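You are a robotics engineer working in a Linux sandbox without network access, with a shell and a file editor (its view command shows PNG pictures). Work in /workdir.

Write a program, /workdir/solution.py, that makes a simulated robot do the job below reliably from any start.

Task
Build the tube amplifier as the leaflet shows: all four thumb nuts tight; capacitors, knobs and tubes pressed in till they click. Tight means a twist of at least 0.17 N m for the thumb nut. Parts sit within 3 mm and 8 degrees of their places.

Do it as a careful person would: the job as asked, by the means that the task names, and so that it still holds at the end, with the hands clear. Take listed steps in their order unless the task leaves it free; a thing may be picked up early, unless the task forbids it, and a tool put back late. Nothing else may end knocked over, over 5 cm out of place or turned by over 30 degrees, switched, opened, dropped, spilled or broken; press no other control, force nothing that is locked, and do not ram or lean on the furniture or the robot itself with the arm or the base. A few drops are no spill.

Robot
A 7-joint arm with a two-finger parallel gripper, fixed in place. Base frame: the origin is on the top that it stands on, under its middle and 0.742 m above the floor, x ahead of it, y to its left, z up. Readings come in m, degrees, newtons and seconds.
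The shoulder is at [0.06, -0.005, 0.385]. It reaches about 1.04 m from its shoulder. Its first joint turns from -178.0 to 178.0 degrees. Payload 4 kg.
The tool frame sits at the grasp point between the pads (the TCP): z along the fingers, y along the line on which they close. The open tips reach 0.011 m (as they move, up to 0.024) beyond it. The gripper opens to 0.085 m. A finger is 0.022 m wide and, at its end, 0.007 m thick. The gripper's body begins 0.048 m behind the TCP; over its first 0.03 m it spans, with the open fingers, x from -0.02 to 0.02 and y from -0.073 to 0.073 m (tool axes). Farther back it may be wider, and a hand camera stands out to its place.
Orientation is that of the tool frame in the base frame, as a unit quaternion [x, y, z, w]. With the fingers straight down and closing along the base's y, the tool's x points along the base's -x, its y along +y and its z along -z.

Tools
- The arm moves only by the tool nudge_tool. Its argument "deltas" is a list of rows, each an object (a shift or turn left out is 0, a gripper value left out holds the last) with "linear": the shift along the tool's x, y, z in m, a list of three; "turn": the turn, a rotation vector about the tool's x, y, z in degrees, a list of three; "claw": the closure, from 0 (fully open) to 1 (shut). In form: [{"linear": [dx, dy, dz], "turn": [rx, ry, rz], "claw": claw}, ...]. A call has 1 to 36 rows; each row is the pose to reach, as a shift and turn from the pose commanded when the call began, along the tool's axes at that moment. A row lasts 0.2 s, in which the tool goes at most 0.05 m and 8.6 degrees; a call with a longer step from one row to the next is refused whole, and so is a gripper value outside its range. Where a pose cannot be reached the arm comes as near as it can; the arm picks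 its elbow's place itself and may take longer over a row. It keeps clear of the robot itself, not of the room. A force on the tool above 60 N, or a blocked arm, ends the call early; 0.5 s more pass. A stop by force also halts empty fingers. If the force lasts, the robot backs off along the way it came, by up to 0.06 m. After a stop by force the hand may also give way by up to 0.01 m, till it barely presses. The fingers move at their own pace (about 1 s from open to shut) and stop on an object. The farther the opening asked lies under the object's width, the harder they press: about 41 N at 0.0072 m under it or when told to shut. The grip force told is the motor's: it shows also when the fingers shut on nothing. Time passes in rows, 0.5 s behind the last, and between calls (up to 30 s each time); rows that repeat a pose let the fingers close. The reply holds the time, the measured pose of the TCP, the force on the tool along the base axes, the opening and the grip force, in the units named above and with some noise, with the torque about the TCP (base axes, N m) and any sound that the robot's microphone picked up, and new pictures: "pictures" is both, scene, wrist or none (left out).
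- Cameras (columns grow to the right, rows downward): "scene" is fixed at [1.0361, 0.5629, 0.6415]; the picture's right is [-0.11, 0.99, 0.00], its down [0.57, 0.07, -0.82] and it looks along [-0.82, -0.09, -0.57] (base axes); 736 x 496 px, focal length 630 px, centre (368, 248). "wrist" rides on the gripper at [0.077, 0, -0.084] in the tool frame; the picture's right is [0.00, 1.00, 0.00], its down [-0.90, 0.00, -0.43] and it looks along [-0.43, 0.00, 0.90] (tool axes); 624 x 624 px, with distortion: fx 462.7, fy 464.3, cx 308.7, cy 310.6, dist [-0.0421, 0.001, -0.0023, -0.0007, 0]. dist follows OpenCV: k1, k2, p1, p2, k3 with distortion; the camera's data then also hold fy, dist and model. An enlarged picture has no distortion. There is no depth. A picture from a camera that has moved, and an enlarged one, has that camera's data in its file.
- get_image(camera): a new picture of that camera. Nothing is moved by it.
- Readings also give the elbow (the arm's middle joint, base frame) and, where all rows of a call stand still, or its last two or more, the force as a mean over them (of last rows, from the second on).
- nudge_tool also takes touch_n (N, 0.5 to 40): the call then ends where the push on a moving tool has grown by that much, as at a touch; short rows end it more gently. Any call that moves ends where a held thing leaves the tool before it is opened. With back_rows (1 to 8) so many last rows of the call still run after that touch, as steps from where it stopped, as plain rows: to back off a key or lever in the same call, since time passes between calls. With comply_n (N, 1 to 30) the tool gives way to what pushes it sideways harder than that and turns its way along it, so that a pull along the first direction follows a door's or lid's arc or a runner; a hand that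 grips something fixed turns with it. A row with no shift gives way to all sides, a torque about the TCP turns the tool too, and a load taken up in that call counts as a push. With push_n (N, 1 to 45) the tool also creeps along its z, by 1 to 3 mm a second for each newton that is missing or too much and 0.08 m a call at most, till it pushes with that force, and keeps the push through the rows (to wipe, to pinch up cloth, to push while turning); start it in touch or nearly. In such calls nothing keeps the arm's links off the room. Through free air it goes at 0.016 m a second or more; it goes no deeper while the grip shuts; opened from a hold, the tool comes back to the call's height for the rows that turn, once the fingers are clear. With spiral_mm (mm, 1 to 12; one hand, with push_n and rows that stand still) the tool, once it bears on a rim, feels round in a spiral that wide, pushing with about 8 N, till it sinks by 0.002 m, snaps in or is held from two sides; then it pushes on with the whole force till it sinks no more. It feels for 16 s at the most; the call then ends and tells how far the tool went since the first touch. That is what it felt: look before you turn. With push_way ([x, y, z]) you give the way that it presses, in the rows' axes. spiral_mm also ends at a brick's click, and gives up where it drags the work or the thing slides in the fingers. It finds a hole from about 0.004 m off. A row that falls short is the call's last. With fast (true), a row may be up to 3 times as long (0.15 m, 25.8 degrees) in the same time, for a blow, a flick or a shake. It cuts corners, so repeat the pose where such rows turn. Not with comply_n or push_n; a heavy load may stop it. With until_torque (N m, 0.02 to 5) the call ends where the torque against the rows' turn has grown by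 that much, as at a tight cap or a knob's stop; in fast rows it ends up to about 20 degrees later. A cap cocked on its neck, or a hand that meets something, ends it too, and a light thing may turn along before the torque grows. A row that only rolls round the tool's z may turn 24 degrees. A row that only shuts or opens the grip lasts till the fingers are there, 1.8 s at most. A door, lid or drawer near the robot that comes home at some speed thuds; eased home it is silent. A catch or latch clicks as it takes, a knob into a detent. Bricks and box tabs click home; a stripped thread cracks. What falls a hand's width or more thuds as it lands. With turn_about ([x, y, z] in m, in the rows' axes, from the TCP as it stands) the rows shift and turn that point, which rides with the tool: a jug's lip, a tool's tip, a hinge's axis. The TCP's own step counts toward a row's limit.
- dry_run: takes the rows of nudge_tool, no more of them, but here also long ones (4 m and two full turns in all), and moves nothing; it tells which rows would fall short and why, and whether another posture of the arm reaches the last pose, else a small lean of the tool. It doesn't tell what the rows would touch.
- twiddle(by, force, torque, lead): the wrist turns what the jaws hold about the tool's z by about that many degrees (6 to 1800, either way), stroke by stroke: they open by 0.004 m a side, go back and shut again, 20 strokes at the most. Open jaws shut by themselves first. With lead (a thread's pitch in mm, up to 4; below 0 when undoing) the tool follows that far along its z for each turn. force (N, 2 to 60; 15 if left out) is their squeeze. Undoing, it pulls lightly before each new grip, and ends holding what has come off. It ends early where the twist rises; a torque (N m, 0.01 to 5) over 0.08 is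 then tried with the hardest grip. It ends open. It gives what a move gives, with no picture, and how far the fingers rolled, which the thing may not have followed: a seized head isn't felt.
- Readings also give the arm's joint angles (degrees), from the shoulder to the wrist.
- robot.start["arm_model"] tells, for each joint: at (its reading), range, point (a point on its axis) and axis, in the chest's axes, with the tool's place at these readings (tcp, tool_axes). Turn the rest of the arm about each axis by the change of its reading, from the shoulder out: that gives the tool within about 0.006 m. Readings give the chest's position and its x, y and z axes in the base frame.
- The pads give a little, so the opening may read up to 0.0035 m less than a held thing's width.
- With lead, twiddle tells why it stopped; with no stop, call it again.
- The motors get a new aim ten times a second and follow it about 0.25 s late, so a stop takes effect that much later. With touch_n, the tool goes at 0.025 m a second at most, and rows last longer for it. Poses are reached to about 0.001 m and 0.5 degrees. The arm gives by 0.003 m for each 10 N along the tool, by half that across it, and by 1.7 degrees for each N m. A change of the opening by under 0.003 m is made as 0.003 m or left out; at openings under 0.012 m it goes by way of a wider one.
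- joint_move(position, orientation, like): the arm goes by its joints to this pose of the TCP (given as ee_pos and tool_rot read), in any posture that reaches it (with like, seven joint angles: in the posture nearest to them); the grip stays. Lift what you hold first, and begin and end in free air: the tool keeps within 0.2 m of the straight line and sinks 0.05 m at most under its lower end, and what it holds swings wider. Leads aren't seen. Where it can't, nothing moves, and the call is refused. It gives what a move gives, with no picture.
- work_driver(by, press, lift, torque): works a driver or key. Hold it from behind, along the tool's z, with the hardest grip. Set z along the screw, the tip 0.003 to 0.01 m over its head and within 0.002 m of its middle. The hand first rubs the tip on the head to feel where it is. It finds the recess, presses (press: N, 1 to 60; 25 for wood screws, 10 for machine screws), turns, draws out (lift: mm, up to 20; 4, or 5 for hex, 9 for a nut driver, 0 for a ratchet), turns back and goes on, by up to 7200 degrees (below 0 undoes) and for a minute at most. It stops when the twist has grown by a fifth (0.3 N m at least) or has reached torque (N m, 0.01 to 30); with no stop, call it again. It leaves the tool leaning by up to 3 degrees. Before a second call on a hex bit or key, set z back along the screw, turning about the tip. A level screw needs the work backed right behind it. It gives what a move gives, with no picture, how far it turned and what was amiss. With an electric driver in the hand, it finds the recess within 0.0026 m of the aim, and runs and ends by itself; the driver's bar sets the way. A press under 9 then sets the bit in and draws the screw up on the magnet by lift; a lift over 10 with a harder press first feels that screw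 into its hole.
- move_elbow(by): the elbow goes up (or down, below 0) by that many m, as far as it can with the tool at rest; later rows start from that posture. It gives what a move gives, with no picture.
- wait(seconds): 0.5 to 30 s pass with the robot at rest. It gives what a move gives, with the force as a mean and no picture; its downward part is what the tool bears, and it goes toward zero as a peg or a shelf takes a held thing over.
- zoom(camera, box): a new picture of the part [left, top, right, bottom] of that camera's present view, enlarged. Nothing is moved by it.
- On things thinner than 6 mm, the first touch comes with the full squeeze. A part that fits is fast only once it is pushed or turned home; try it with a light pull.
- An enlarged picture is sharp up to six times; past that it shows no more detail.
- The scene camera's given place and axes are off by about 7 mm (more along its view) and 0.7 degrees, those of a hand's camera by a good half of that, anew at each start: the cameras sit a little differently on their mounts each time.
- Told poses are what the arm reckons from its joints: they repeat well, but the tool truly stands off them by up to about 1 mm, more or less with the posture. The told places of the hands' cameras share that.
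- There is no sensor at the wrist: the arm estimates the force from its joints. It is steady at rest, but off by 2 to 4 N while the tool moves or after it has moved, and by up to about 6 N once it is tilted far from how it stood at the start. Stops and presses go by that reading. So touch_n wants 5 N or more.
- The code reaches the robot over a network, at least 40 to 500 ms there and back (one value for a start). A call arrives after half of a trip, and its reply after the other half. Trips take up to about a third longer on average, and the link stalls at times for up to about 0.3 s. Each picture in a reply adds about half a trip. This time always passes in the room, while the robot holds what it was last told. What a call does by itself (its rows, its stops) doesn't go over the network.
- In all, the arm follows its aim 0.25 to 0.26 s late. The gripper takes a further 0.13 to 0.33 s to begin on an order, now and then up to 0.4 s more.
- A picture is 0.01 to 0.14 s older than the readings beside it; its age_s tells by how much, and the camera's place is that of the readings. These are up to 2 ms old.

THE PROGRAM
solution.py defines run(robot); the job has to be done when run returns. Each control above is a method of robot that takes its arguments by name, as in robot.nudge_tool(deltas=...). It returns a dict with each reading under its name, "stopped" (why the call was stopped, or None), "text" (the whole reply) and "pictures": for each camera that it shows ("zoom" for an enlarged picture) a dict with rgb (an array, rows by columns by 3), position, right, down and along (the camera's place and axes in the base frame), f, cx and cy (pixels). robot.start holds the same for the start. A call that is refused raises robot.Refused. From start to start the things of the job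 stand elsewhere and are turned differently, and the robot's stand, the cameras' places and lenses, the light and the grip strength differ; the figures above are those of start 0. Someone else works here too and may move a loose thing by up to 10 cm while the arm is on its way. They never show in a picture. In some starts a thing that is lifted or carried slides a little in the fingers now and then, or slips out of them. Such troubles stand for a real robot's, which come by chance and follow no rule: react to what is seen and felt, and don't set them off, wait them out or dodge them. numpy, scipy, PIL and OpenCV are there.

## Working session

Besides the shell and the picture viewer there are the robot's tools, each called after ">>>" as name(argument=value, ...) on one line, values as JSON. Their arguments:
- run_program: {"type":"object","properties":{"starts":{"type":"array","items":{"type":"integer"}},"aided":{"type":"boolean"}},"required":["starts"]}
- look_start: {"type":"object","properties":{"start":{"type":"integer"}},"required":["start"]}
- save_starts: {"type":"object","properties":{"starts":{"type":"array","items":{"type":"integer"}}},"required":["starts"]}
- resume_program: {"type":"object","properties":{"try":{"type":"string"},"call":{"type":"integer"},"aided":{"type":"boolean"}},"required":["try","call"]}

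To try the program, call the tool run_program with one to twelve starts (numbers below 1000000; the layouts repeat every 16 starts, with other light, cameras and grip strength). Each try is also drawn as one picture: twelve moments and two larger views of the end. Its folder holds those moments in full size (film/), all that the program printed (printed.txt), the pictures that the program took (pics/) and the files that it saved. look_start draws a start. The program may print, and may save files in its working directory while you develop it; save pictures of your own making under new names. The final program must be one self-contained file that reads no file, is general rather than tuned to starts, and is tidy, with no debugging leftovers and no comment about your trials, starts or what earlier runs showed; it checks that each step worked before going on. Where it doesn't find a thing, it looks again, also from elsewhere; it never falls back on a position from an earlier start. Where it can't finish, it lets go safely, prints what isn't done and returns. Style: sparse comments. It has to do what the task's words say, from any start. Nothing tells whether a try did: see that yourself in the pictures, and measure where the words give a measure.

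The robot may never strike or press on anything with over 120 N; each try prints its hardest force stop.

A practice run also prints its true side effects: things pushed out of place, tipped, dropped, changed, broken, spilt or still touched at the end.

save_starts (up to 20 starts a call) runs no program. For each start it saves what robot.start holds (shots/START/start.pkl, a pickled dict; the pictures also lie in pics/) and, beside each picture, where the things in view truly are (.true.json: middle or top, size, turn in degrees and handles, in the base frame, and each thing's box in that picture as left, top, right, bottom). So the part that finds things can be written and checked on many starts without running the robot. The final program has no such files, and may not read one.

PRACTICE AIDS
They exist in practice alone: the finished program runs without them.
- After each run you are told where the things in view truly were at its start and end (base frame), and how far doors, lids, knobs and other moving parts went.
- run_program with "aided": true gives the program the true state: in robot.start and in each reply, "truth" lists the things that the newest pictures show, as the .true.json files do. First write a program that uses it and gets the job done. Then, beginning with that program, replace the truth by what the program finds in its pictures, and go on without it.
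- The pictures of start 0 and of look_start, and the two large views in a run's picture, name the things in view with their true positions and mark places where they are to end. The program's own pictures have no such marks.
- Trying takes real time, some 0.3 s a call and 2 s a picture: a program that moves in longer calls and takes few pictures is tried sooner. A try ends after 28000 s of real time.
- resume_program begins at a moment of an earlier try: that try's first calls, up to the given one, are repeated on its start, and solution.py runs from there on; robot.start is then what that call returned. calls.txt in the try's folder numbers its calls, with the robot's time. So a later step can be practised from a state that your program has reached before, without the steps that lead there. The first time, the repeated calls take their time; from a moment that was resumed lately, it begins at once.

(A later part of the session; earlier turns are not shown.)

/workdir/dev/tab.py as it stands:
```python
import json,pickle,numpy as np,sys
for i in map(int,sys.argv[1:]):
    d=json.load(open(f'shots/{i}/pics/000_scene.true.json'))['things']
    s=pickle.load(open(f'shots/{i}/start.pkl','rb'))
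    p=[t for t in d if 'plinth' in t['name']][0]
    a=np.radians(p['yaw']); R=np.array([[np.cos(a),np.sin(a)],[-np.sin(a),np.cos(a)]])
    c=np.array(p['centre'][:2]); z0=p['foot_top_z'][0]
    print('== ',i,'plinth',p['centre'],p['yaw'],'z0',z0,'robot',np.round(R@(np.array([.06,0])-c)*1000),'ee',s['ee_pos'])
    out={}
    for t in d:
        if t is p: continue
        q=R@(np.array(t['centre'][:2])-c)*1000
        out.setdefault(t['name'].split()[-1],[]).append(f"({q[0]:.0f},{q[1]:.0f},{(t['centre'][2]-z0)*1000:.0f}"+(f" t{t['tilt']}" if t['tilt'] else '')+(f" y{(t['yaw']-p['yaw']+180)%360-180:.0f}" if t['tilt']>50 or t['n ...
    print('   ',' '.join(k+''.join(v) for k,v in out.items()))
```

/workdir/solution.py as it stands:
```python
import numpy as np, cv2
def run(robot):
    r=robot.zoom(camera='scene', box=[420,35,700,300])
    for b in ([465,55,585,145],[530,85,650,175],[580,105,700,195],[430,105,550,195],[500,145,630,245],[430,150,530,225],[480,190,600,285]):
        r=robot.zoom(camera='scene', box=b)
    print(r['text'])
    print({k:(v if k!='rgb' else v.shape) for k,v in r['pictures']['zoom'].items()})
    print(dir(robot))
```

View /workdir/dev/a.png

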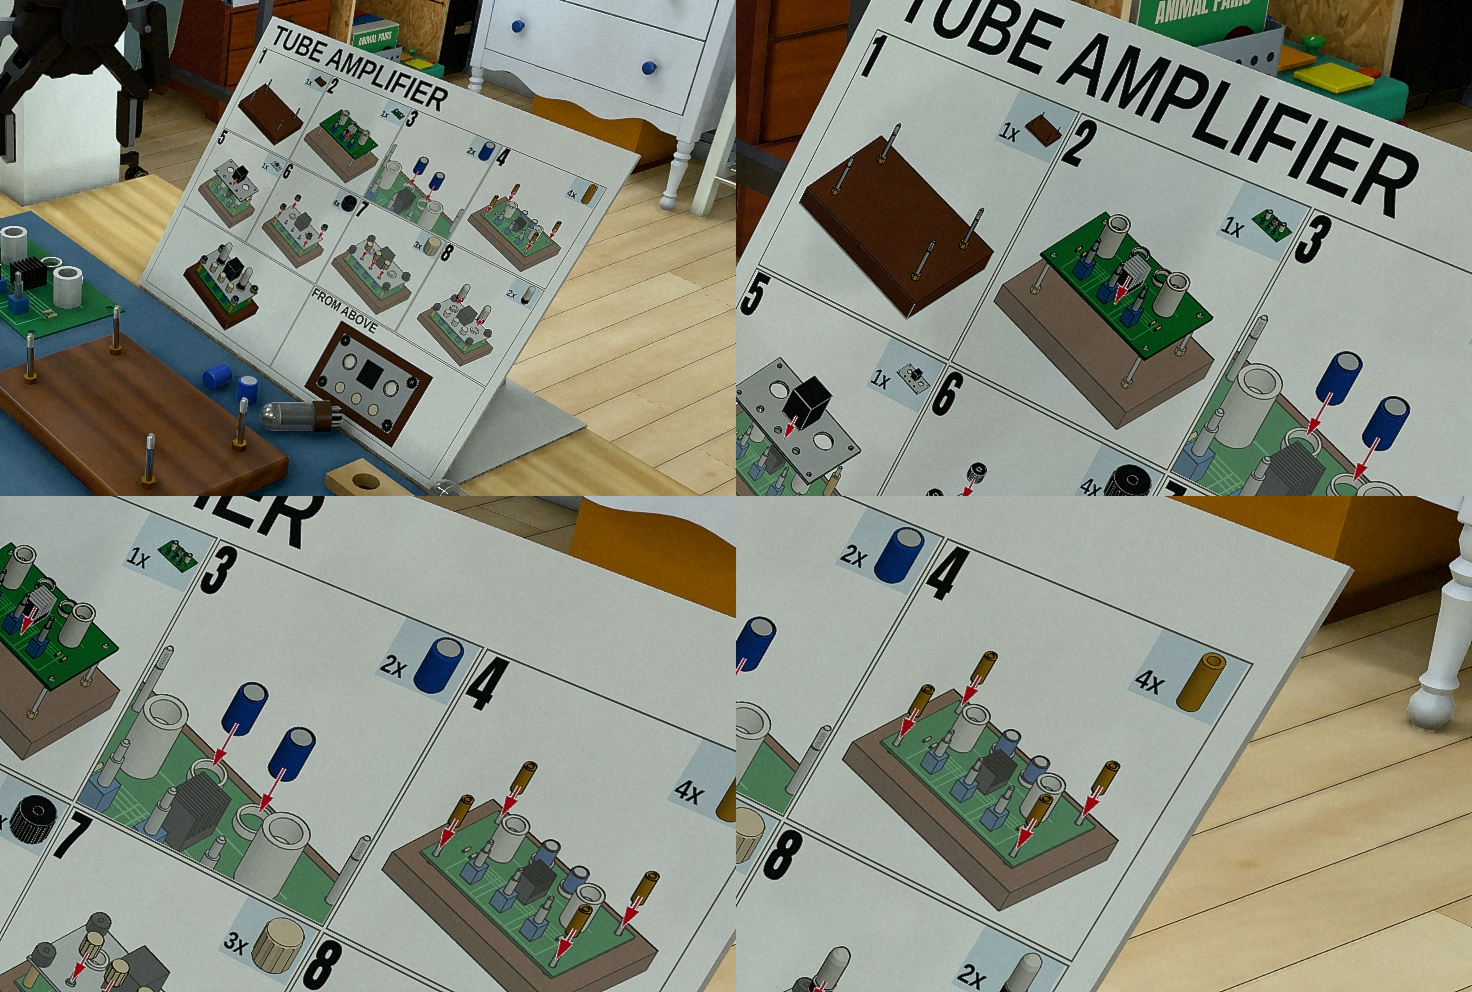

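View /workdir/dev/b.png

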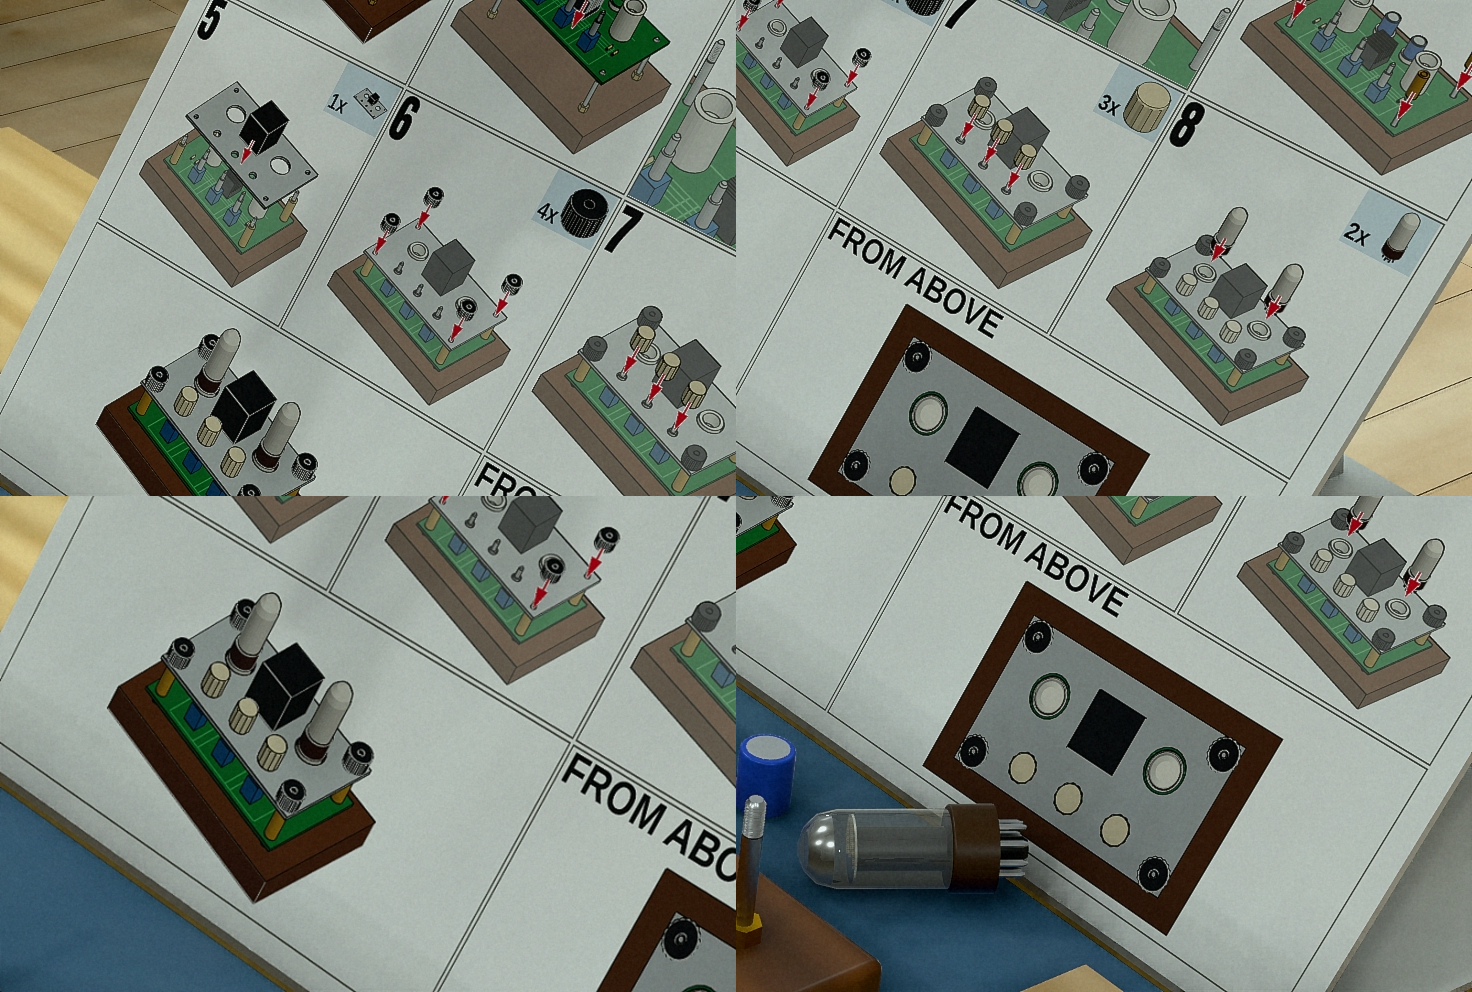

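```bash
cd /workdir
cat > dev/lib0.py <<'E'
import numpy as np, cv2, pickle, time
from scipy.spatial.transform import Rotation as Rot
LOG=[]
def Rz(d): return Rot.from_euler('z',d,degrees=True).as_matrix()
def Ry(d): return Rot.from_euler('y',d,degrees=True).as_matrix()
def Rx(d): return Rot.from_euler('x',d,degrees=True).as_matrix()
DOWN=np.diag([-1.,1,-1])
class Arm:
    def __init__(s,robot):
        s.r=robot; s.take(robot.start,'start')
    def take(s,r,name=''):
        s.last=r
        if 'ee_pos' in r:
            s.p=np.array(r['ee_pos']); s.R=Rot.from_quat(r['tool_rot']).as_matrix(); s.q=r['joint angles']
        LOG.append((name,r))
        return r
    def move(s,p,R=None,claw=None,step=0.04,hold=0,**kw):
        R=s.R if R is None else R
        d=s.R.T@(np.array(p)-s.p); w=Rot.from_matrix(s.R.T@R).as_rotvec(degrees=True)
        n=int(max(1,np.ceil(np.linalg.norm(d)/step),np.ceil(np.linalg.norm(w)/8)))
        rows=[dict(linear=list(d*k/n),turn=list(w*k/n)) for k in range(1,n+1)]
        rows+= [dict(rows[-1]) for _ in range(hold)]
        if claw is not None:
            for x in rows: x['claw']=claw
        t=time.time()
        r=s.take(s.r.nudge_tool(deltas=rows,**kw),'move')
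        print('move',n,'err',np.round((s.p-p)*1000,2),np.round(Rot.from_matrix(R.T@s.R).as_rotvec(degrees=True),2),'q',s.q,'F',r['ft_force'],'gap',r['finger_gap'],r['finger_force'],r['stopped'],'t',r['time'],round(time.time()-t,1))
        return r
def save(): pickle.dump(LOG,open('log.pkl','wb'))
E
cat > dev/e1.py <<'E'
def run(robot):
    a=Arm(robot); T={}
    for t in robot.start['truth']: T.setdefault(t['name'],[]).append(t)
    yaw=T['circuit board'][0]['yaw']
    def view(c,dist,az,tilt):
        # camera looks at c; tilt 0 = straight down
        R=Rz(yaw+90+az)@DOWN@Ry(25.47-tilt)
        al=R@np.array([-.43,0,.903])
        p=np.array(c)-al*dist-R@np.array([.077,0,-.084])
        return a.move(p,R,pictures='wrist')
    try:
        r=view(T['amplifier plinth'][0]['centre'],.38,-45,0); print(r['text']); print(r['truth'])
        for n in ('circuit board','amplifier plinth','cover plate'):
            c=T[n][0]['centre']
            view(c,.25,0,0)
            view(c,.25,0,35)
            view(c,.25,-60,25)
            view(c,.25,60,25)
        for n in ('thumb nut','control knob','brass spacer','capacitor','amplifier tube'):
            for t in T[n][:1]+T[n][1:][-1:]:
                c=np.array(t['centre'])
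                view(c,.25,0,25)
                a.take(robot.zoom(camera='wrist',box=[230,230,390,390]),'zoom')
        print(a.last['text'])
        for c in (0.2,0.4,0.6,0.7,0.8,0.9,1.0,0.8,0.5,0):
            a.move(a.p,a.R,claw=c,pictures='wrist')
    finally: save()
E
cat dev/lib0.py dev/e1.py > solution.py
```

```text
(no output)
```

>>> run_program(starts=[6], aided=true)

```text
start 6: the program ran to its end; ended at 63 s after 41 calls; force stops 0; side effects: none; picture: runs/003_start6/film.png
truly, at the start (base frame, m): amplifier plinth middle [0.493, 0.274, 0.044], turned -5.0 degrees; circuit board middle [0.239, 0.364, 0.03], turned -5.0 degrees; cover plate middle [0.763, 0.267, 0.026], turned -5.0 degrees; brass spacer middle [0.154, 0.235, 0.021], turned -5.0 degrees; brass spacer middle [0.204, 0.231, 0.021], turned -5.0 degrees; brass spacer middle [0.369, 0.072, 0.012], turned -41.0 degrees; brass spacer middle [0.34, 0.095, 0.012], turned -2.0 degrees; capacitor middle [0.538, 0.384, 0.016], turned -149.0 degrees; capacitor middle [0.635, 0.402, 0.016], turned -123.0 degrees; thumb nut middle [0.641, 0.156, 0.013], turned -28.0 degrees; thumb nut middle [0.711, 0.004, 0.004], turned -95.0 degrees; thumb nut middle [0.732, 0.108, 0.013], turned -4.0 degrees; thumb nut middle [0.879, 0.12, 0.013], turned 113.0 degrees; amplifier tube middle [0.687, 0.384, 0.045], turned -5.0 degrees; amplifier tube middle [0.769, 0.417, 0.02], turned 2.0 degrees; control knob middle [0.354, 0.116, 0.009], turned 179.0 degrees
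truly, at the end (base frame, m): amplifier plinth middle [0.493, 0.274, 0.044], turned -5.0 degrees; circuit board middle [0.239, 0.364, 0.03], turned -5.0 degrees; cover plate middle [0.763, 0.267, 0.026], turned -5.0 degrees; brass spacer middle [0.154, 0.235, 0.021], turned -5.0 degrees; brass spacer middle [0.204, 0.231, 0.021], turned -5.0 degrees; brass spacer middle [0.369, 0.072, 0.012], turned -41.0 degrees; brass spacer middle [0.34, 0.095, 0.012], turned -2.0 degrees; capacitor middle [0.538, 0.384, 0.016], turned -149.0 degrees; capacitor middle [0.635, 0.402, 0.016], turned -123.0 degrees; thumb nut middle [0.641, 0.156, 0.013], turned -28.0 degrees; thumb nut middle [0.711, 0.004, 0.004], turned -95.0 degrees; thumb nut middle [0.732, 0.108, 0.013], turned -4.0 degrees; thumb nut middle [0.879, 0.12, 0.013], turned 113.0 degrees; amplifier tube middle [0.687, 0.384, 0.045], turned -5.0 degrees; amplifier tube middle [0.769, 0.417, 0.02], turned 2.0 degrees; control knob middle [0.354, 0.116, 0.009], turned 179.0 degrees
 None t 32.3 1.8
move 10 err [ 0.06 -1.28 -0.5 ] [-0.06  0.1  -0.06] q [-29.0, 86.5, -102.0, 130.5, 79.3, 97.4, 162.6] F [1.5, 2.0, 2.1] gap 0.0851 0.0 None t 35.8 2.9
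move 6 err [-0.94 -0.48 -1.2 ] [ 0.51  0.16 -0.22] q [17.9, 72.3, -97.6, 143.5, 72.9, 80.8, 104.1] F [0.3, 0.4, 1.7] gap 0.0851 0.0 None t 38.1 2.3
move 6 err [ 0.26 -0.28 -1.  ] [-0.39 -0.05 -0.06] q [-32.2, 87.2, -104.1, 133.4, 77.7, 98.5, 162.5] F [-0.9, 1.1, 0.6] gap 0.0851 0.0 None t 40.6 2.2
move 9 err [-51.04 -76.78  -1.2 ] [ 0.01 -0.15  0.51] q [-0.3, 94.1, -108.5, 90.8, 94.1, 109.0, 175.3] F [-1.0, 0.6, 0.5] gap 0.0851 0.1 None t 43.6 2.6
move 5 err [-147.44  -95.68   -1.7 ] [-0.07 -0.06  0.59] q [-0.6, 93.6, -107.7, 90.7, 93.5, 108.1, 175.5] F [-1.2, 0.5, 0.8] gap 0.0851 0.1 None t 45.0 1.9
move 6 err [-197.44  -78.08  -30.5 ] [0.02 0.02 1.16] q [-0.7, 93.6, -107.6, 90.4, 93.6, 108.1, 175.3] F [-1.0, 0.7, 0.5] gap 0.0851 0.2 None t 46.3 2.3
move 8 err [-278.64 -110.68   -6.1 ] [-0.15  0.02  1.16] q [-0.6, 93.6, -107.6, 90.1, 93.6, 108.0, 175.5] F [-0.9, 0.4, 0.7] gap 0.0851 0.2 None t 47.7 2.1
3.89 times; it has an f, cx and cy of its own
move 1 err [-0.3 -0.1  0. ] [ 0.16 -0.01  0.  ] q [-0.6, 93.6, -107.6, 90.2, 93.6, 108.0, 175.4] F [-0.9, 0.3, 0.7] gap 0.0683 0.1 None t 49.5 2.0
move 1 err [0. 0. 0.] [0. 0. 0.] q [-0.6, 93.6, -107.6, 90.2, 93.6, 108.0, 175.4] F [-0.9, 0.3, 0.8] gap 0.0512 0.0 None t 51.1 1.9
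move 1 err [ 0.   0.  -0.1] [0. 0. 0.] q [-0.6, 93.6, -107.6, 90.2, 93.6, 108.0, 175.4] F [-0.9, 0.3, 0.7] gap 0.0344 0.1 None t 52.5 2.1
move 1 err [0. 0. 0.] [-0.09 -0.08 -0.  ] q [-0.6, 93.6, -107.6, 90.2, 93.6, 108.0, 175.4] F [-1.0, 0.3, 0.8] gap 0.0252 0.1 None t 54.0 1.9
move 1 err [0. 0. 0.] [0. 0. 0.] q [-0.6, 93.6, -107.6, 90.2, 93.6, 108.0, 175.4] F [-1.0, 0.3, 0.8] gap 0.0171 0.1 None t 55.4 2.1
move 1 err [0. 0. 0.] [0. 0. 0.] q [-0.6, 93.6, -107.6, 90.2, 93.6, 108.0, 175.4] F [-1.0, 0.3, 0.8] gap 0.0087 0.0 None t 56.7 1.6
move 1 err [ 0.   0.  -0.1] [0. 0. 0.] q [-0.6, 93.6, -107.6, 90.2, 93.6, 108.0, 175.4] F [-1.1, 0.2, 0.8] gap 0.0 28.6 None t 58.1 2.0
move 1 err [0.  0.  0.1] [0. 0. 0.] q [-0.6, 93.6, -107.6, 90.2, 93.6, 108.0, 175.4] F [-1.1, 0.2, 0.8] gap 0.0168 0.1 None t 59.5 2.9
move 1 err [ 0.   0.  -0.1] [0. 0. 0.] q [-0.7, 93.6, -107.6, 90.2, 93.6, 108.0, 175.4] F [-1.1, 0.2, 0.8] gap 0.0428 0.0 None t 61.0 2.0
move 1 err [ 0.   0.  -0.1] [0. 0. 0.] q [-0.7, 93.6, -107.5, 90.2, 93.6, 108.0, 175.4] F [-1.1, 0.2, 0.7] gap 0.0848 0.1 None t 62.8 2.1
```

```bash
cd /workdir; head -c 6500 runs/003_start6/printed.txt | cut -c1-700; ls runs/003_start6 ; ls runs/003_start6/pics/*.png | wc -l; cat > dev/mont.py <<'E'
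import cv2,sys,numpy as np
# mont.py out cols size files...
out,cols,sz=sys.argv[1],int(sys.argv[2]),int(sys.argv[3])
ims=[]
for f in sys.argv[4:]:
    i=cv2.imread(f); k=sz/max(i.shape[:2]); i=cv2.resize(i,None,fx=k,fy=k,interpolation=cv2.INTER_AREA if k<1 else cv2.INTER_CUBIC)
    cv2.putText(i,f.split('/')[-1][:-4],(3,14),0,.45,(0,0,255),1); ims.append(i)
H=max(i.shape[0] for i in ims); W=max(i.shape[1] for i in ims)
ims=[cv2.copyMakeBorder(i,0,H-i.shape[0],0,W-i.shape[1],0) for i in ims]
while len(ims)%cols: ims.append(ims[0]*0)
cv2.imwrite(out,np.vstack([np.hstack(ims[k:k+cols]) for k in range(0,len(ims),cols)]))
E
python3 dev/mont.py dev/a.png 2 624 runs/003_start6/pics/00[1-4]_wrist.png
```

```text
move 6 err [-0.31 -0.79 -0.91] [ 0.07 -0.09  0.21] q [25.9, 63.0, -38.2, 30.5, 31.5, 117.3, 175.0] F [-2.6, 2.2, 1.3] gap 0.0851 0.0 None t 2.2 2.3
time: 2.2
ee_pos: [0.5183, 0.2947, 0.3142]
tool_rot: [-0.332, 0.917, -0.076, -0.206]
ft_force: [-2.6, 2.2, 1.3]
ft_torque: [-0.13, -0.36, 0.18]
finger_gap: 0.0851
finger_force: 0.0
joint angles: [25.9, 63.0, -38.2, 30.5, 31.5, 117.3, 175.0]
elbow: [0.399, 0.1571, 0.5789]
joints allow a turn about the tool's z of: [360.0, 0.0]
chest position: [-0.0001, -0.0002, 0.385]
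chest axes: [[1.0, 0.0, 0.0], [0.0, 1.0, 0.0], [0.0, 0.0, 1.0]]
[{'name': 'amplifier plinth', 'centre': [0.493, 0.274, 0.044], 'size': [0.24, 0.15, 0.074], 'yaw': -5.0, 'tilt': 0, 'foot_top_z': [0.007, 0.081]}, {'name': 'circuit board', 'centre': [0.239, 0.364, 0.03], 'size': [0.2, 0.115, 0.046], 'yaw': -5.0, 'tilt': 0, 'foot_top_z': [0.007, 0.053]}, {'name': 'cover plate', 'centre': [0.763, 0.267, 0.026], 'size': [0.2, 0.115, 0.037], 'yaw': -5.0, 'tilt': 0, 'foot_top_z': [0.007, 0.044]}, {'name': 'brass spacer', 'centre': [0.154, 0.235, 0.021], 'size': [0.013, 0.013, 0.028], 'yaw': -5.0, 'tilt': 0, 'foot_top_z': [0.007, 0.035]}, {'name': 'brass spacer', 'centre': [0.204, 0.231, 0.021], 'size': [0.013, 0.013, 0.028], 'yaw': -5.0, 'tilt': 0, 'foot_top_z':
move 9 err [-0.21  0.4   1.71] [-0.31  0.06 -0.25] q [46.9, 59.8, -46.2, 78.4, 38.5, 85.6, 166.4] F [-0.8, 1.4, 0.6] gap 0.0851 0.0 None t 5.7 3.2
move 5 err [0.77 0.04 0.36] [ 0.06 -0.38  0.12] q [17.3, 40.6, -55.7, 129.6, 66.5, 31.7, 142.0] F [0.4, 0.4, -0.5] gap 0.0851 0.0 None t 8.3 2.6
move 8 err [-1.01  0.3  -0.7 ] [ 0.15 -0.08 -0.07] q [35.4, 40.1, -45.4, 115.4, 42.2, 42.8, 98.1] F [1.1, 0.0, 1.9] gap 0.0851 0.0 None t 10.7 2.6
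move 15 err [-6.63 -0.37  0.1 ] [-0.47  0.14 15.05] q [23.2, 97.7, -115.8, 112.1, 87.1, 117.3, 175.6] F [0.5, 0.0, 0.6] gap 0.0851 0.0 None t 15.1 3.9
move 7 err [-173.01   27.6    -8.99] [  7.33 -16.78 -30.82] q [19.0, 92.9, -109.7, 101.7, 86.2, 117.5, 175.2] F [-1.2, 0.8, 1.0] gap 0.0851 0.1 None t 16.5 2.1
move 6 err [-91.33  62.14  -0.94] [ -1.45   9.78 -17.55] q [4.7, 97.2, -116.4, 104.2, 90.8, 117.5, 175.6] F [-0.6, 1.0, 0.9] gap 0.0851 0.0 None t 18.1 2.0
move 10 err [-0.61 -0.    0.3 ] [-0.01  0.11  0.29] q [-5.0, 81.6, -97.6, 94.4, 80.5, 97.0, 114.1] F [-1.1, 0.1, 0.1] gap 0.0851 0.0 None t 21.0 2.5
move 16 err [-26.83   2.53   0.  ] [-3.700e-01 -1.000e-02  6.181e+01] q [-3.0, 89.5, -107.6, 90.7, 89.3, 108.0, 175.4] F [-1.1, -0.2, 1.0] gap 0.0851 0.0 None t 23.7 2.7
move 7 err [-274.31  -40.5    18.81] [ -0.32 -25.07   1.88] q [-1.6, 92.7, -112.2, 90.4, 92.8, 112.7, 175.5] F [-0.4, -0.5, 0.4] gap 0.0851 0.1 None t 24.9 1.9
move 7 err [-265.73   43.94   24.06] [ 0.22 10.01  2.37] q [-1.4, 93.9, -113.7, 90.5, 94.0, 114.1, 175.3] F [0.5, 0.5, 0.5] gap 0.0851 0.0 None t 25.9 1.7
move 8 err [-1.31  0.9   0.3 ] [-0.16 -0.27 -0.07] q [15.9, 84.7, -100.1, 13.7, 98.4, 97.8, 175.5] F [-0.8, 0.1, 0.5] gap 0.0851 0.1 None t 28.6 2.6
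move 15 err [-51.63   4.83  -0.1 ] [-7.1000e-01 -7.0000e-02  1.1993e+02] q [15.8, 84.7, -99.9, 14.2, 98.4, 97.7, 175.2] F [-0.6, 0.5, -0.3] gap 0.0851 0.1 None t 29.6 2.1
move 8 err [ 81.86 109.02  10.8 ] [-0.21 -0.44 51.28] q [7.8, 85.8, -100.1, 30.6, 96.6, 98.7, 175.4] F [-0.2, 1.7, 0.5] gap 0.0851 0.0 None t 30.9 2.6
move 7 err [-155.64  143.12   10.8 ] [-0.21 -0.44 51.28] q [7.5, 85.3, -97.6, 30.8, 94.1, 98.0, 175.4] F [-0.7, 0.4, 1.1] gap 0.0851 0.0 None t 32.3 1.8
move 10 err [ 0.06 -1.28 -0.5 ] [-0.06  0.1  -0.06] q [-29.0, 86.5, -102.0, 130.5, 79.3, 97.4, 162.6] F [1.5, 2.0, 2.1] gap 0.0851 0.0 None t 35.8 2.9
move 6 err [-0.94 -0.48 -1.2 ] [ 0.51  0.16 -0.22] q [17.9, 72.3, -97.6, 143.5, 72.9, 80.8, 104.1] F [0.3, 0.4, 1.7] gap 0.0851 0.0 None t 38.1 2.3
move 6 err [ 0.26 -0.28 -1.  ] [-0.39 -0.05 -0.06] q [-32.2, 87.2, -104.1, 133.4, 77.7, 98.5, 162.5] F [-0.9, 1.1, 0.6] gap 0.0851 0.0 None t 40.6 2.2
move 9 err [-51.04 -76.78  -1.2 ] [ 0.01 -0.15  0.51] q [-0.3, 94.1, -108.5, 90.8, 94.1, 109.0, 175.3] F [-1.0, 0.6, 0.5] gap 0.0851 0.1 None t 43.6 2.6
move 5 err [-147.44  -95.68   -1.7 ] [-0.07 -0.06  0.59] q [-0.6, 93.6, -107.7, 90.7, 93.5, 108.1, 175.5] F [-1.2, 0.5, 0.8] gap 0.0851 0.1 None t 45.0 1.9
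move 6 err [-197.44  -78.08  -30.5 ] [0.02 0.02 1.16] q [-0.7, 93.6, -107.6, 90.4, 93.6, 108.1, 175.3] F [-1.0, 0.7, 0.5] gap 0.0851 0.2 None t 46.3 2.3
move 8 err [-278.64 -110.68   -6.1 ] [-0.15  0.02  1.16] q [-0.6, 93.6, -107.6, 90.1, 93.6, 108.0, 175.5] F [-0.9, 0.4, 0.7] gap 0.0851 0.2 None t 47.7 2.1
3.89 times; it has an f, cx and cy of its own
move 1 err [-0.3 -0.1  0. ] [ 0.16 -0.01  0.  ] q [-0.6, 93.6, -107.6, 90.2, 93.6, 108.0, 175.4] F [-0.9, 0.3, 0.7] gap 0.0683 0.1 None t 49.5 2.0
move 1 err [0. 0. 0.] [0. 0. 0.] q [-0.6, 93.6, -107.6, 90.2, 93.6, 108.0, 175.4] F [-0.9, 0.3, 0.8] gap 0.0512 0.0 None t 51.1 1.9
move 1 err [ 0.   0.  -0.1] [0. 0. 0.] q [-0.6, 93.6, -107.6, 90.
calls.txt
film
film.png
log.pkl
pics
printed.txt
solution.py
43
```

View /workdir/dev/a.png

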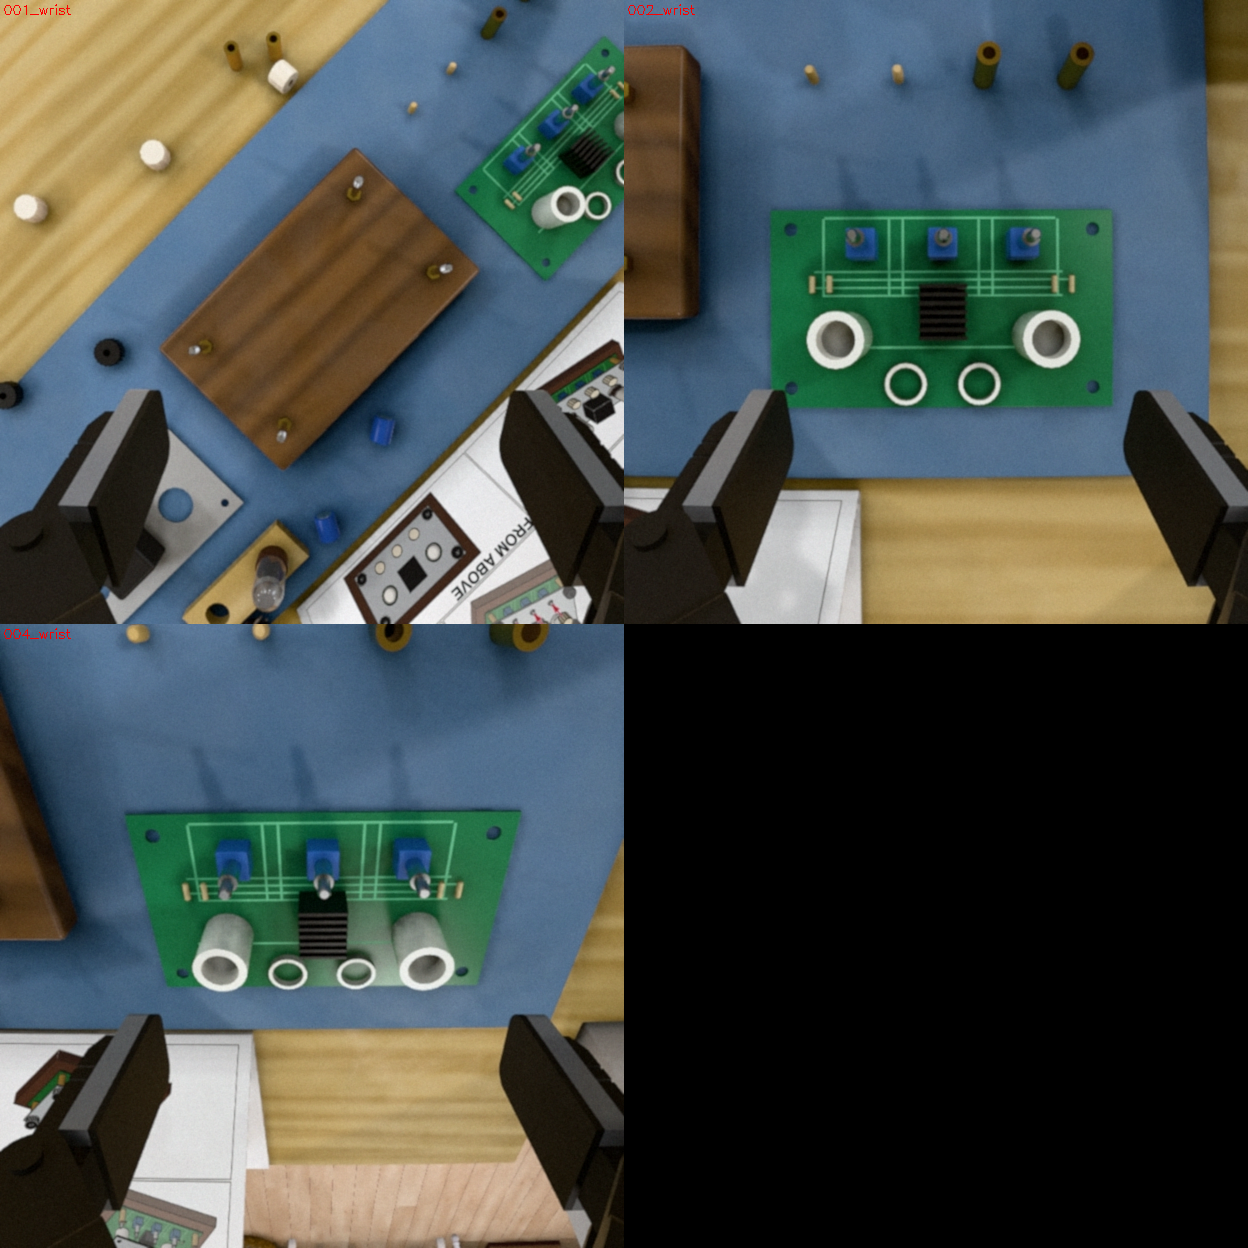

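View /workdir/runs/003_start6/film.png

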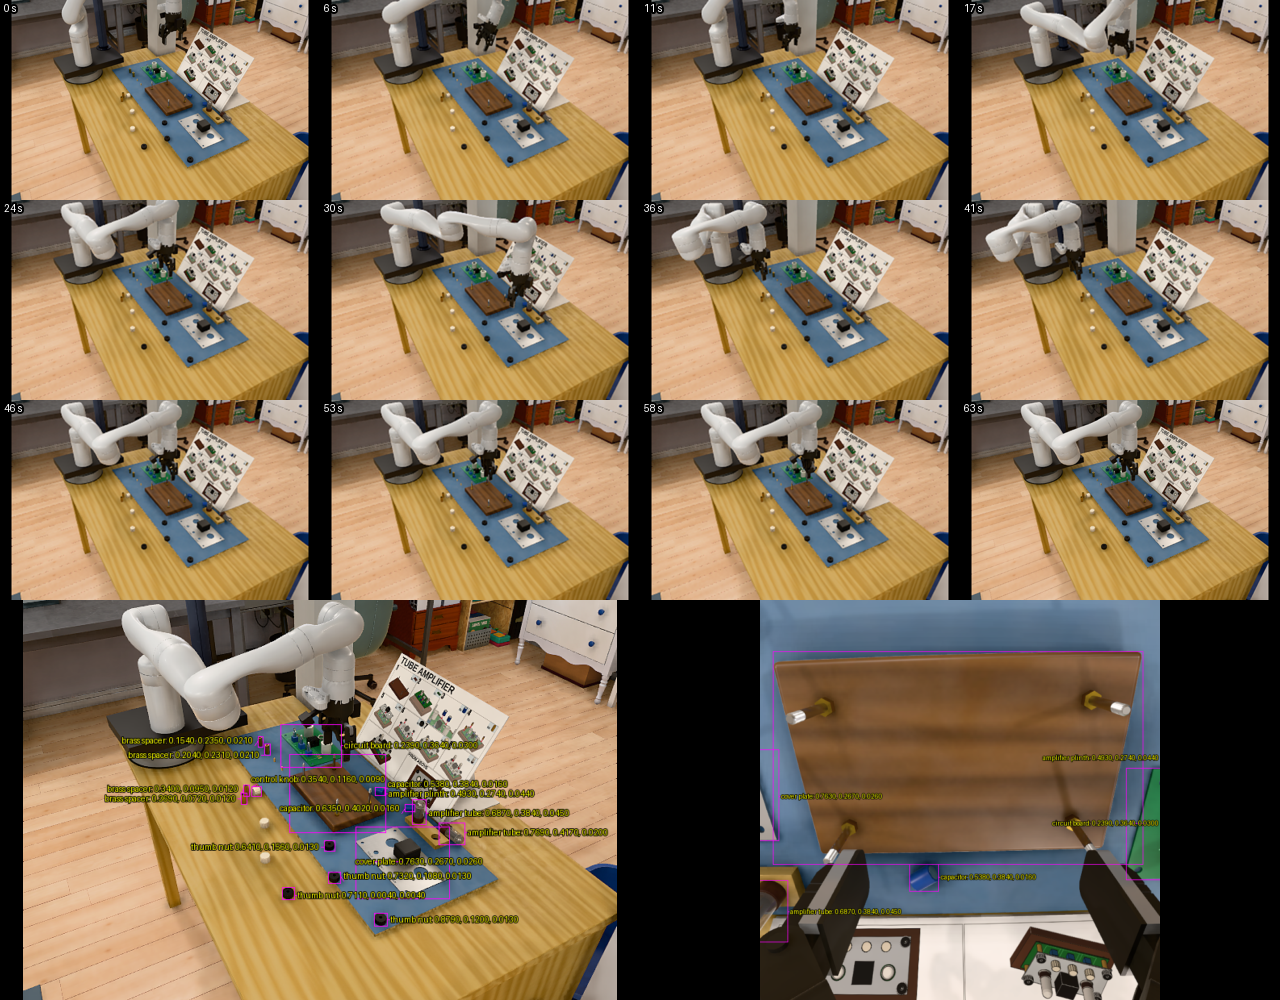

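```bash
cd /workdir; cat > dev/kin0.py <<'E'
class Kin:
    def __init__(s,start):
        m=start['arm_model']; c=np.array(start['chest position'])
        s.at=np.array(m['at']); s.lim=np.array(m['range']); s.pt=np.array(m['point'])+c; s.ax=np.array(m['axis']); s.ax/=np.linalg.norm(s.ax,axis=1)[:,None]
        s.tcp=np.array(m['tcp'])+c; s.R0=np.array(m['tool_axes']).T
    def fk(s,q):
        R=np.eye(3); t=np.zeros(3); P=[];A=[]
        Q=Rot.from_rotvec(s.ax*np.radians(np.array(q)-s.at)[:,None]).as_matrix()
        for i in range(7):
            P.append(R@s.pt[i]+t); A.append(R@s.ax[i])
            t=t+R@(s.pt[i]-Q[i]@s.pt[i]); R=R@Q[i]
        return R@s.tcp+t,R@s.R0,np.array(P),np.array(A)
    def ik(s,p,R,q0,free=(0,1,3,4,5,6)):
        q=np.array(q0,float); free=list(free)
        for it in range(100):
            x,X,P,A=s.fk(q)
            e=np.r_[p-x,.3*Rot.from_matrix(R@X.T).as_rotvec()]
            if np.linalg.norm(e)<1e-5: break
            J=np.vstack([np.cross(A,x-P).T,.3*A.T])[:,free]
            d=np.linalg.solve(J.T@J+1e-4*np.eye(len(free)),J.T@e)
            q[free]+=np.degrees(d*min(1,.4/np.abs(d).max()))
        else: return None
        return (q+180)%360-180
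E
cat dev/lib0.py dev/kin0.py > dev/t.py; cat >> dev/t.py <<'E'
np.set_printoptions(precision=4,suppress=True,linewidth=150)
L=pickle.load(open('runs/003_start6/log.pkl','rb'))
k=Kin(L[0][1])
for n,r in L[:12]:
    if 'ee_pos' in r:
        p,R,P,A=k.fk(r['joint angles']); print((p-r['ee_pos'])*1000,Rot.from_matrix(R.T@Rot.from_quat(r['tool_rot']).as_matrix()).as_rotvec(degrees=True))
print(k.fk(np.zeros(7)))
for n,r in L[1:9]:
    c=r['pictures']['wrist']; R=Rot.from_quat(r['tool_rot']).as_matrix()
    print(R.T@(c['position']-r['ee_pos']),R.T@c['right'],R.T@c['along'])
print(L[1][1].keys())
for n,r in L:
    if n=='zoom': print(r.keys(),{k:(v if k!='rgb' else v.shape) for k,v in r['pictures']['zoom'].items()}); break
for i in range(16):
    s=pickle.load(open(f'shots/{i}/start.pkl','rb')); c=s['pictures']['wrist']; R=Rot.from_quat(s['tool_rot']).as_matrix()
    print(R.T@(c['position']-s['ee_pos']),R.T@c['right'],R.T@c['along'],c['f'],c['fy'],c['cx'],c['cy'],c['dist'][:2],c['rgb'].shape)
E
python3 dev/t.py
```

```text
[-0.0189  0.0875  0.1894] [ 0.0584 -0.014   0.0165]
[ 0.1446 -0.2368  0.386 ] [ 0.0128  0.0534 -0.0824]
[ 0.653  -0.2636  0.0949] [-0.0591  0.0477 -0.0069]
[-0.1921  0.0975  0.4835] [-0.0371  0.0661 -0.0838]
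[ 0.0507 -0.4813  0.4014] [-0.0492  0.0044  0.0767]
[-0.1319 -0.4352 -0.0272] [ 0.0398  0.0772 -0.013 ]
[ 0.113  -0.4323  0.0736] [ 0.0319 -0.0526  0.0441]
[-0.1318 -0.1992  0.4756] [0.0021 0.1049 0.0469]
[ 0.1528 -0.0668  0.7563] [ 0.0492  0.0841 -0.0413]
[-0.2265 -0.2639  0.4225] [ 0.0322 -0.0029  0.0983]
[-0.1626 -0.2244  0.4082] [ 0.0257 -0.1     0.1175]
[-0.4035  0.381   0.0608] [0.0359 0.063  0.1409]
(array([0.06  , 0.0012, 1.4297]), array([[-1.    , -0.0001,  0.0001],
       [ 0.0001, -1.    ,  0.0001],
       [ 0.0001,  0.0001,  1.    ]]), array([[ 0.0599, -0.0002,  0.2567],
       [ 0.0599, -0.0056,  0.385 ],
       [ 0.0599, -0.012 ,  0.5954],
       [ 0.0599, -0.0055,  0.8058],
       [ 0.0599,  0.0008,  1.0143],
       [ 0.0599,  0.001 ,  1.1202],
       [ 0.06  ,  0.0012,  1.2877]]), array([[ 0.    ,  0.    ,  1.    ],
       [ 0.    ,  1.    ,  0.    ],
       [-0.    , -0.    , -1.    ],
       [ 0.    ,  1.    ,  0.    ],
       [-0.0001,  0.    , -1.    ],
       [ 0.    ,  1.    , -0.    ],
       [-0.0001, -0.0001, -1.    ]]))
[ 0.0774  0.001  -0.0839] [-0.0008  1.     -0.0004] [-0.4302 -0.0001  0.9027]
[ 0.0776  0.0005 -0.084 ] [0.0012 1.     0.0005] [-0.4308  0.0001  0.9025]
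[ 0.0776  0.0011 -0.084 ] [0.0001 1.     0.0006] [-0.4304 -0.0006  0.9027]
[ 0.0774  0.0006 -0.0841] [0.0011 1.     0.0008] [-0.4302 -0.0003  0.9027]
[ 0.0774  0.0006 -0.0837] [-0.0003  1.      0.0003] [-0.4314 -0.0003  0.9021]
[ 0.0772  0.0003 -0.084 ] [0.0015 1.     0.0003] [-0.4293  0.0004  0.9031]
[ 0.0777  0.0007 -0.0841] [ 0.0001  1.     -0.0002] [-0.4312  0.0002  0.9023]
[ 0.0776  0.0007 -0.0842] [ 0.0003  1.     -0.0005] [-0.4303  0.0006  0.9027]
dict_keys(['stopped', 'text', 'time', 'ee_pos', 'tool_rot', 'ft_force', 'ft_torque', 'finger_gap', 'finger_force', 'joint angles', 'elbow', "joints allow a turn about the tool's z of", 'chest position', 'chest axes', 'truth', 'pictures'])
dict_keys(['stopped', 'text', '3.89 times; it has an f, cx and cy of its own', 'truth', 'pictures']) {'position': array([0.6557, 0.1932, 0.2499]), 'right': array([-0.5548,  0.832 , -0.0002]), 'down': array([0.7512, 0.5011, 0.4296]), 'along': array([ 0.3575,  0.2382, -0.9031]), 'f': 1798.5, 'cx': 306.8, 'cy': 313.7, 'age_s': 0.102, 'rgb': (624, 624, 3)}
[ 0.077   0.0009 -0.084 ] [-0.0007  1.     -0.0008] [-0.43    0.0004  0.9029] 462.7 464.3 308.7 310.6 [-0.0421  0.001 ] (624, 624, 3)
[ 0.0772  0.0008 -0.0842] [-0.0022  1.      0.0003] [-0.428  -0.0012  0.9039] 462.7 464.3 308.7 310.6 [-0.0421  0.001 ] (624, 624, 3)
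[ 0.0771  0.0003 -0.084 ] [0.0014 1.     0.0002] [-0.4293  0.0005  0.9031] 462.7 464.3 308.7 310.6 [-0.0421  0.001 ] (624, 624, 3)
[ 0.0771  0.0009 -0.084 ] [0.0002 1.     0.0021] [-0.4317 -0.0018  0.902 ] 462.7 464.3 308.7 310.6 [-0.0421  0.001 ] (624, 624, 3)
[ 0.0775  0.0009 -0.0839] [ 0.0005  1.     -0.0015] [-0.4307  0.0016  0.9025] 462.7 464.3 308.7 310.6 [-0.0421  0.001 ] (624, 624, 3)
[ 0.0776  0.0008 -0.0838] [0.0014 1.     0.0007] [-0.4311 -0.0001  0.9023] 462.7 464.3 308.7 310.6 [-0.0421  0.001 ] (624, 624, 3)
[ 0.0772  0.0005 -0.0843] [-0.0004  1.     -0.    ] [-0.4293 -0.0002  0.9032] 462.7 464.3 308.7 310.6 [-0.0421  0.001 ] (624, 624, 3)
[ 0.0774  0.0003 -0.0841] [ 0.      1.     -0.0002] [-0.4301  0.0002  0.9029] 462.7 464.3 308.7 310.6 [-0.0421  0.001 ] (624, 624, 3)
[ 0.0771  0.0007 -0.0843] [ 0.0006  1.     -0.0009] [-0.4295  0.0011  0.9031] 462.7 464.3 308.7 310.6 [-0.0421  0.001 ] (624, 624, 3)
[ 0.0772  0.0008 -0.084 ] [0.0006 1.     0.    ] [-0.4294  0.0003  0.9031] 462.7 464.3 308.7 310.6 [-0.0421  0.001 ] (624, 624, 3)
[ 0.0775  0.0007 -0.0841] [ 0.0004  1.     -0.0002] [-0.4296  0.0004  0.9031] 462.7 464.3 308.7 310.6 [-0.0421  0.001 ] (624, 624, 3)
[ 0.0772  0.0008 -0.084 ] [ 0.0005  1.     -0.0017] [-0.4294  0.0017  0.9032] 462.7 464.3 308.7 310.6 [-0.0421  0.001 ] (624, 624, 3)
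[ 0.0775  0.0004 -0.0841] [0.0008 1.     0.0015] [-0.4296 -0.0011  0.903 ] 462.7 464.3 308.7 310.6 [-0.0421  0.001 ] (624, 624, 3)
[ 0.0772  0.0007 -0.084 ] [0.0003 1.     0.0007] [-0.4299 -0.0005  0.9029] 462.7 464.3 308.7 310.6 [-0.0421  0.001 ] (624, 624, 3)
[ 0.0772  0.0012 -0.0841] [-0.0006  1.      0.0001] [-0.4308 -0.0003  0.9024] 462.7 464.3 308.7 310.6 [-0.0421  0.001 ] (624, 624, 3)
[ 0.0772  0.0006 -0.084 ] [-0.002   1.     -0.0004] [-0.4283 -0.0005  0.9036] 462.7 464.3 308.7 310.6 [-0.0421  0.001 ] (624, 624, 3)
```

```bash
cd /workdir; cat > dev/e2.py <<'E'
def run(robot):
    a=Arm(robot); T={}; k=Kin(robot.start)
    for t in robot.start['truth']: T.setdefault(t['name'],[]).append(t)
    yaw=T['circuit board'][0]['yaw']
    def jm(p,R):
        az=np.degrees(np.arctan2(p[1],p[0]-.06))
        q=k.ik(p,R,[az,35,0,90,0,55,90])
        if q is None or (q<k.lim[:,0]).any() or (q>k.lim[:,1]).any(): print('no ik',q); return
        t=time.time()
        try: r=a.take(robot.joint_move(position=list(p),orientation=list(Rot.from_matrix(R).as_quat()),like=list(q)),'jm')
        except robot.Refused as e: print('refused',e); return
        print('jm',np.round(q),np.round(a.q),np.round((a.p-p)*1000,1),r['time'],round(time.time()-t,1),r['stopped'])
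        return r
    def view(c,dist,az,tilt,zs=(),wide=True):
        R=Rz(yaw+90+az)@DOWN@Ry(25.47-tilt)
        al=R@np.array([-.43,0,.903])
        p=np.array(c)-al*dist-R@np.array([.077,0,-.084])
        if jm(p,R) is None: return
        if wide: a.take(robot.get_image(camera='wrist'),'img')
        for z in zs: a.take(robot.zoom(camera='wrist',box=[309-z,310-z,309+z,310+z]),'zoom')
    try:
        for n in ('circuit board','amplifier plinth','cover plate'):
            c=T[n][0]['centre']
            view(c,.27,0,5,[200],False)
            view(c,.27,0,45,[200],False)
            view(c,.27,-90,40,[200],False)
        for n,az in (('thumb nut',-60),('control knob',-150),('brass spacer',-60),('capacitor',-50),('amplifier tube',-70)):
            for t in T[n][:1]+T[n][1:][-1:]:
                c=np.array(t['centre'])
                view(c,.27,az,25,[80 if 'tube' in n else 52],False)
        c=np.array(T['amplifier plinth'][0]['centre'])
        view(c+[0,.15,.05],.5,0,35)
        view(c+[0,.15,.05],.5,-50,35)
        view(c+[-.33,-.05,0],.4,0,15)
        view(c+[-.33,-.05,0],.4,-120,15)
        print(a.last['text'])
    finally: save()
E
cat dev/lib0.py dev/kin0.py dev/e2.py > solution.py
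```

```text
(no output)
```

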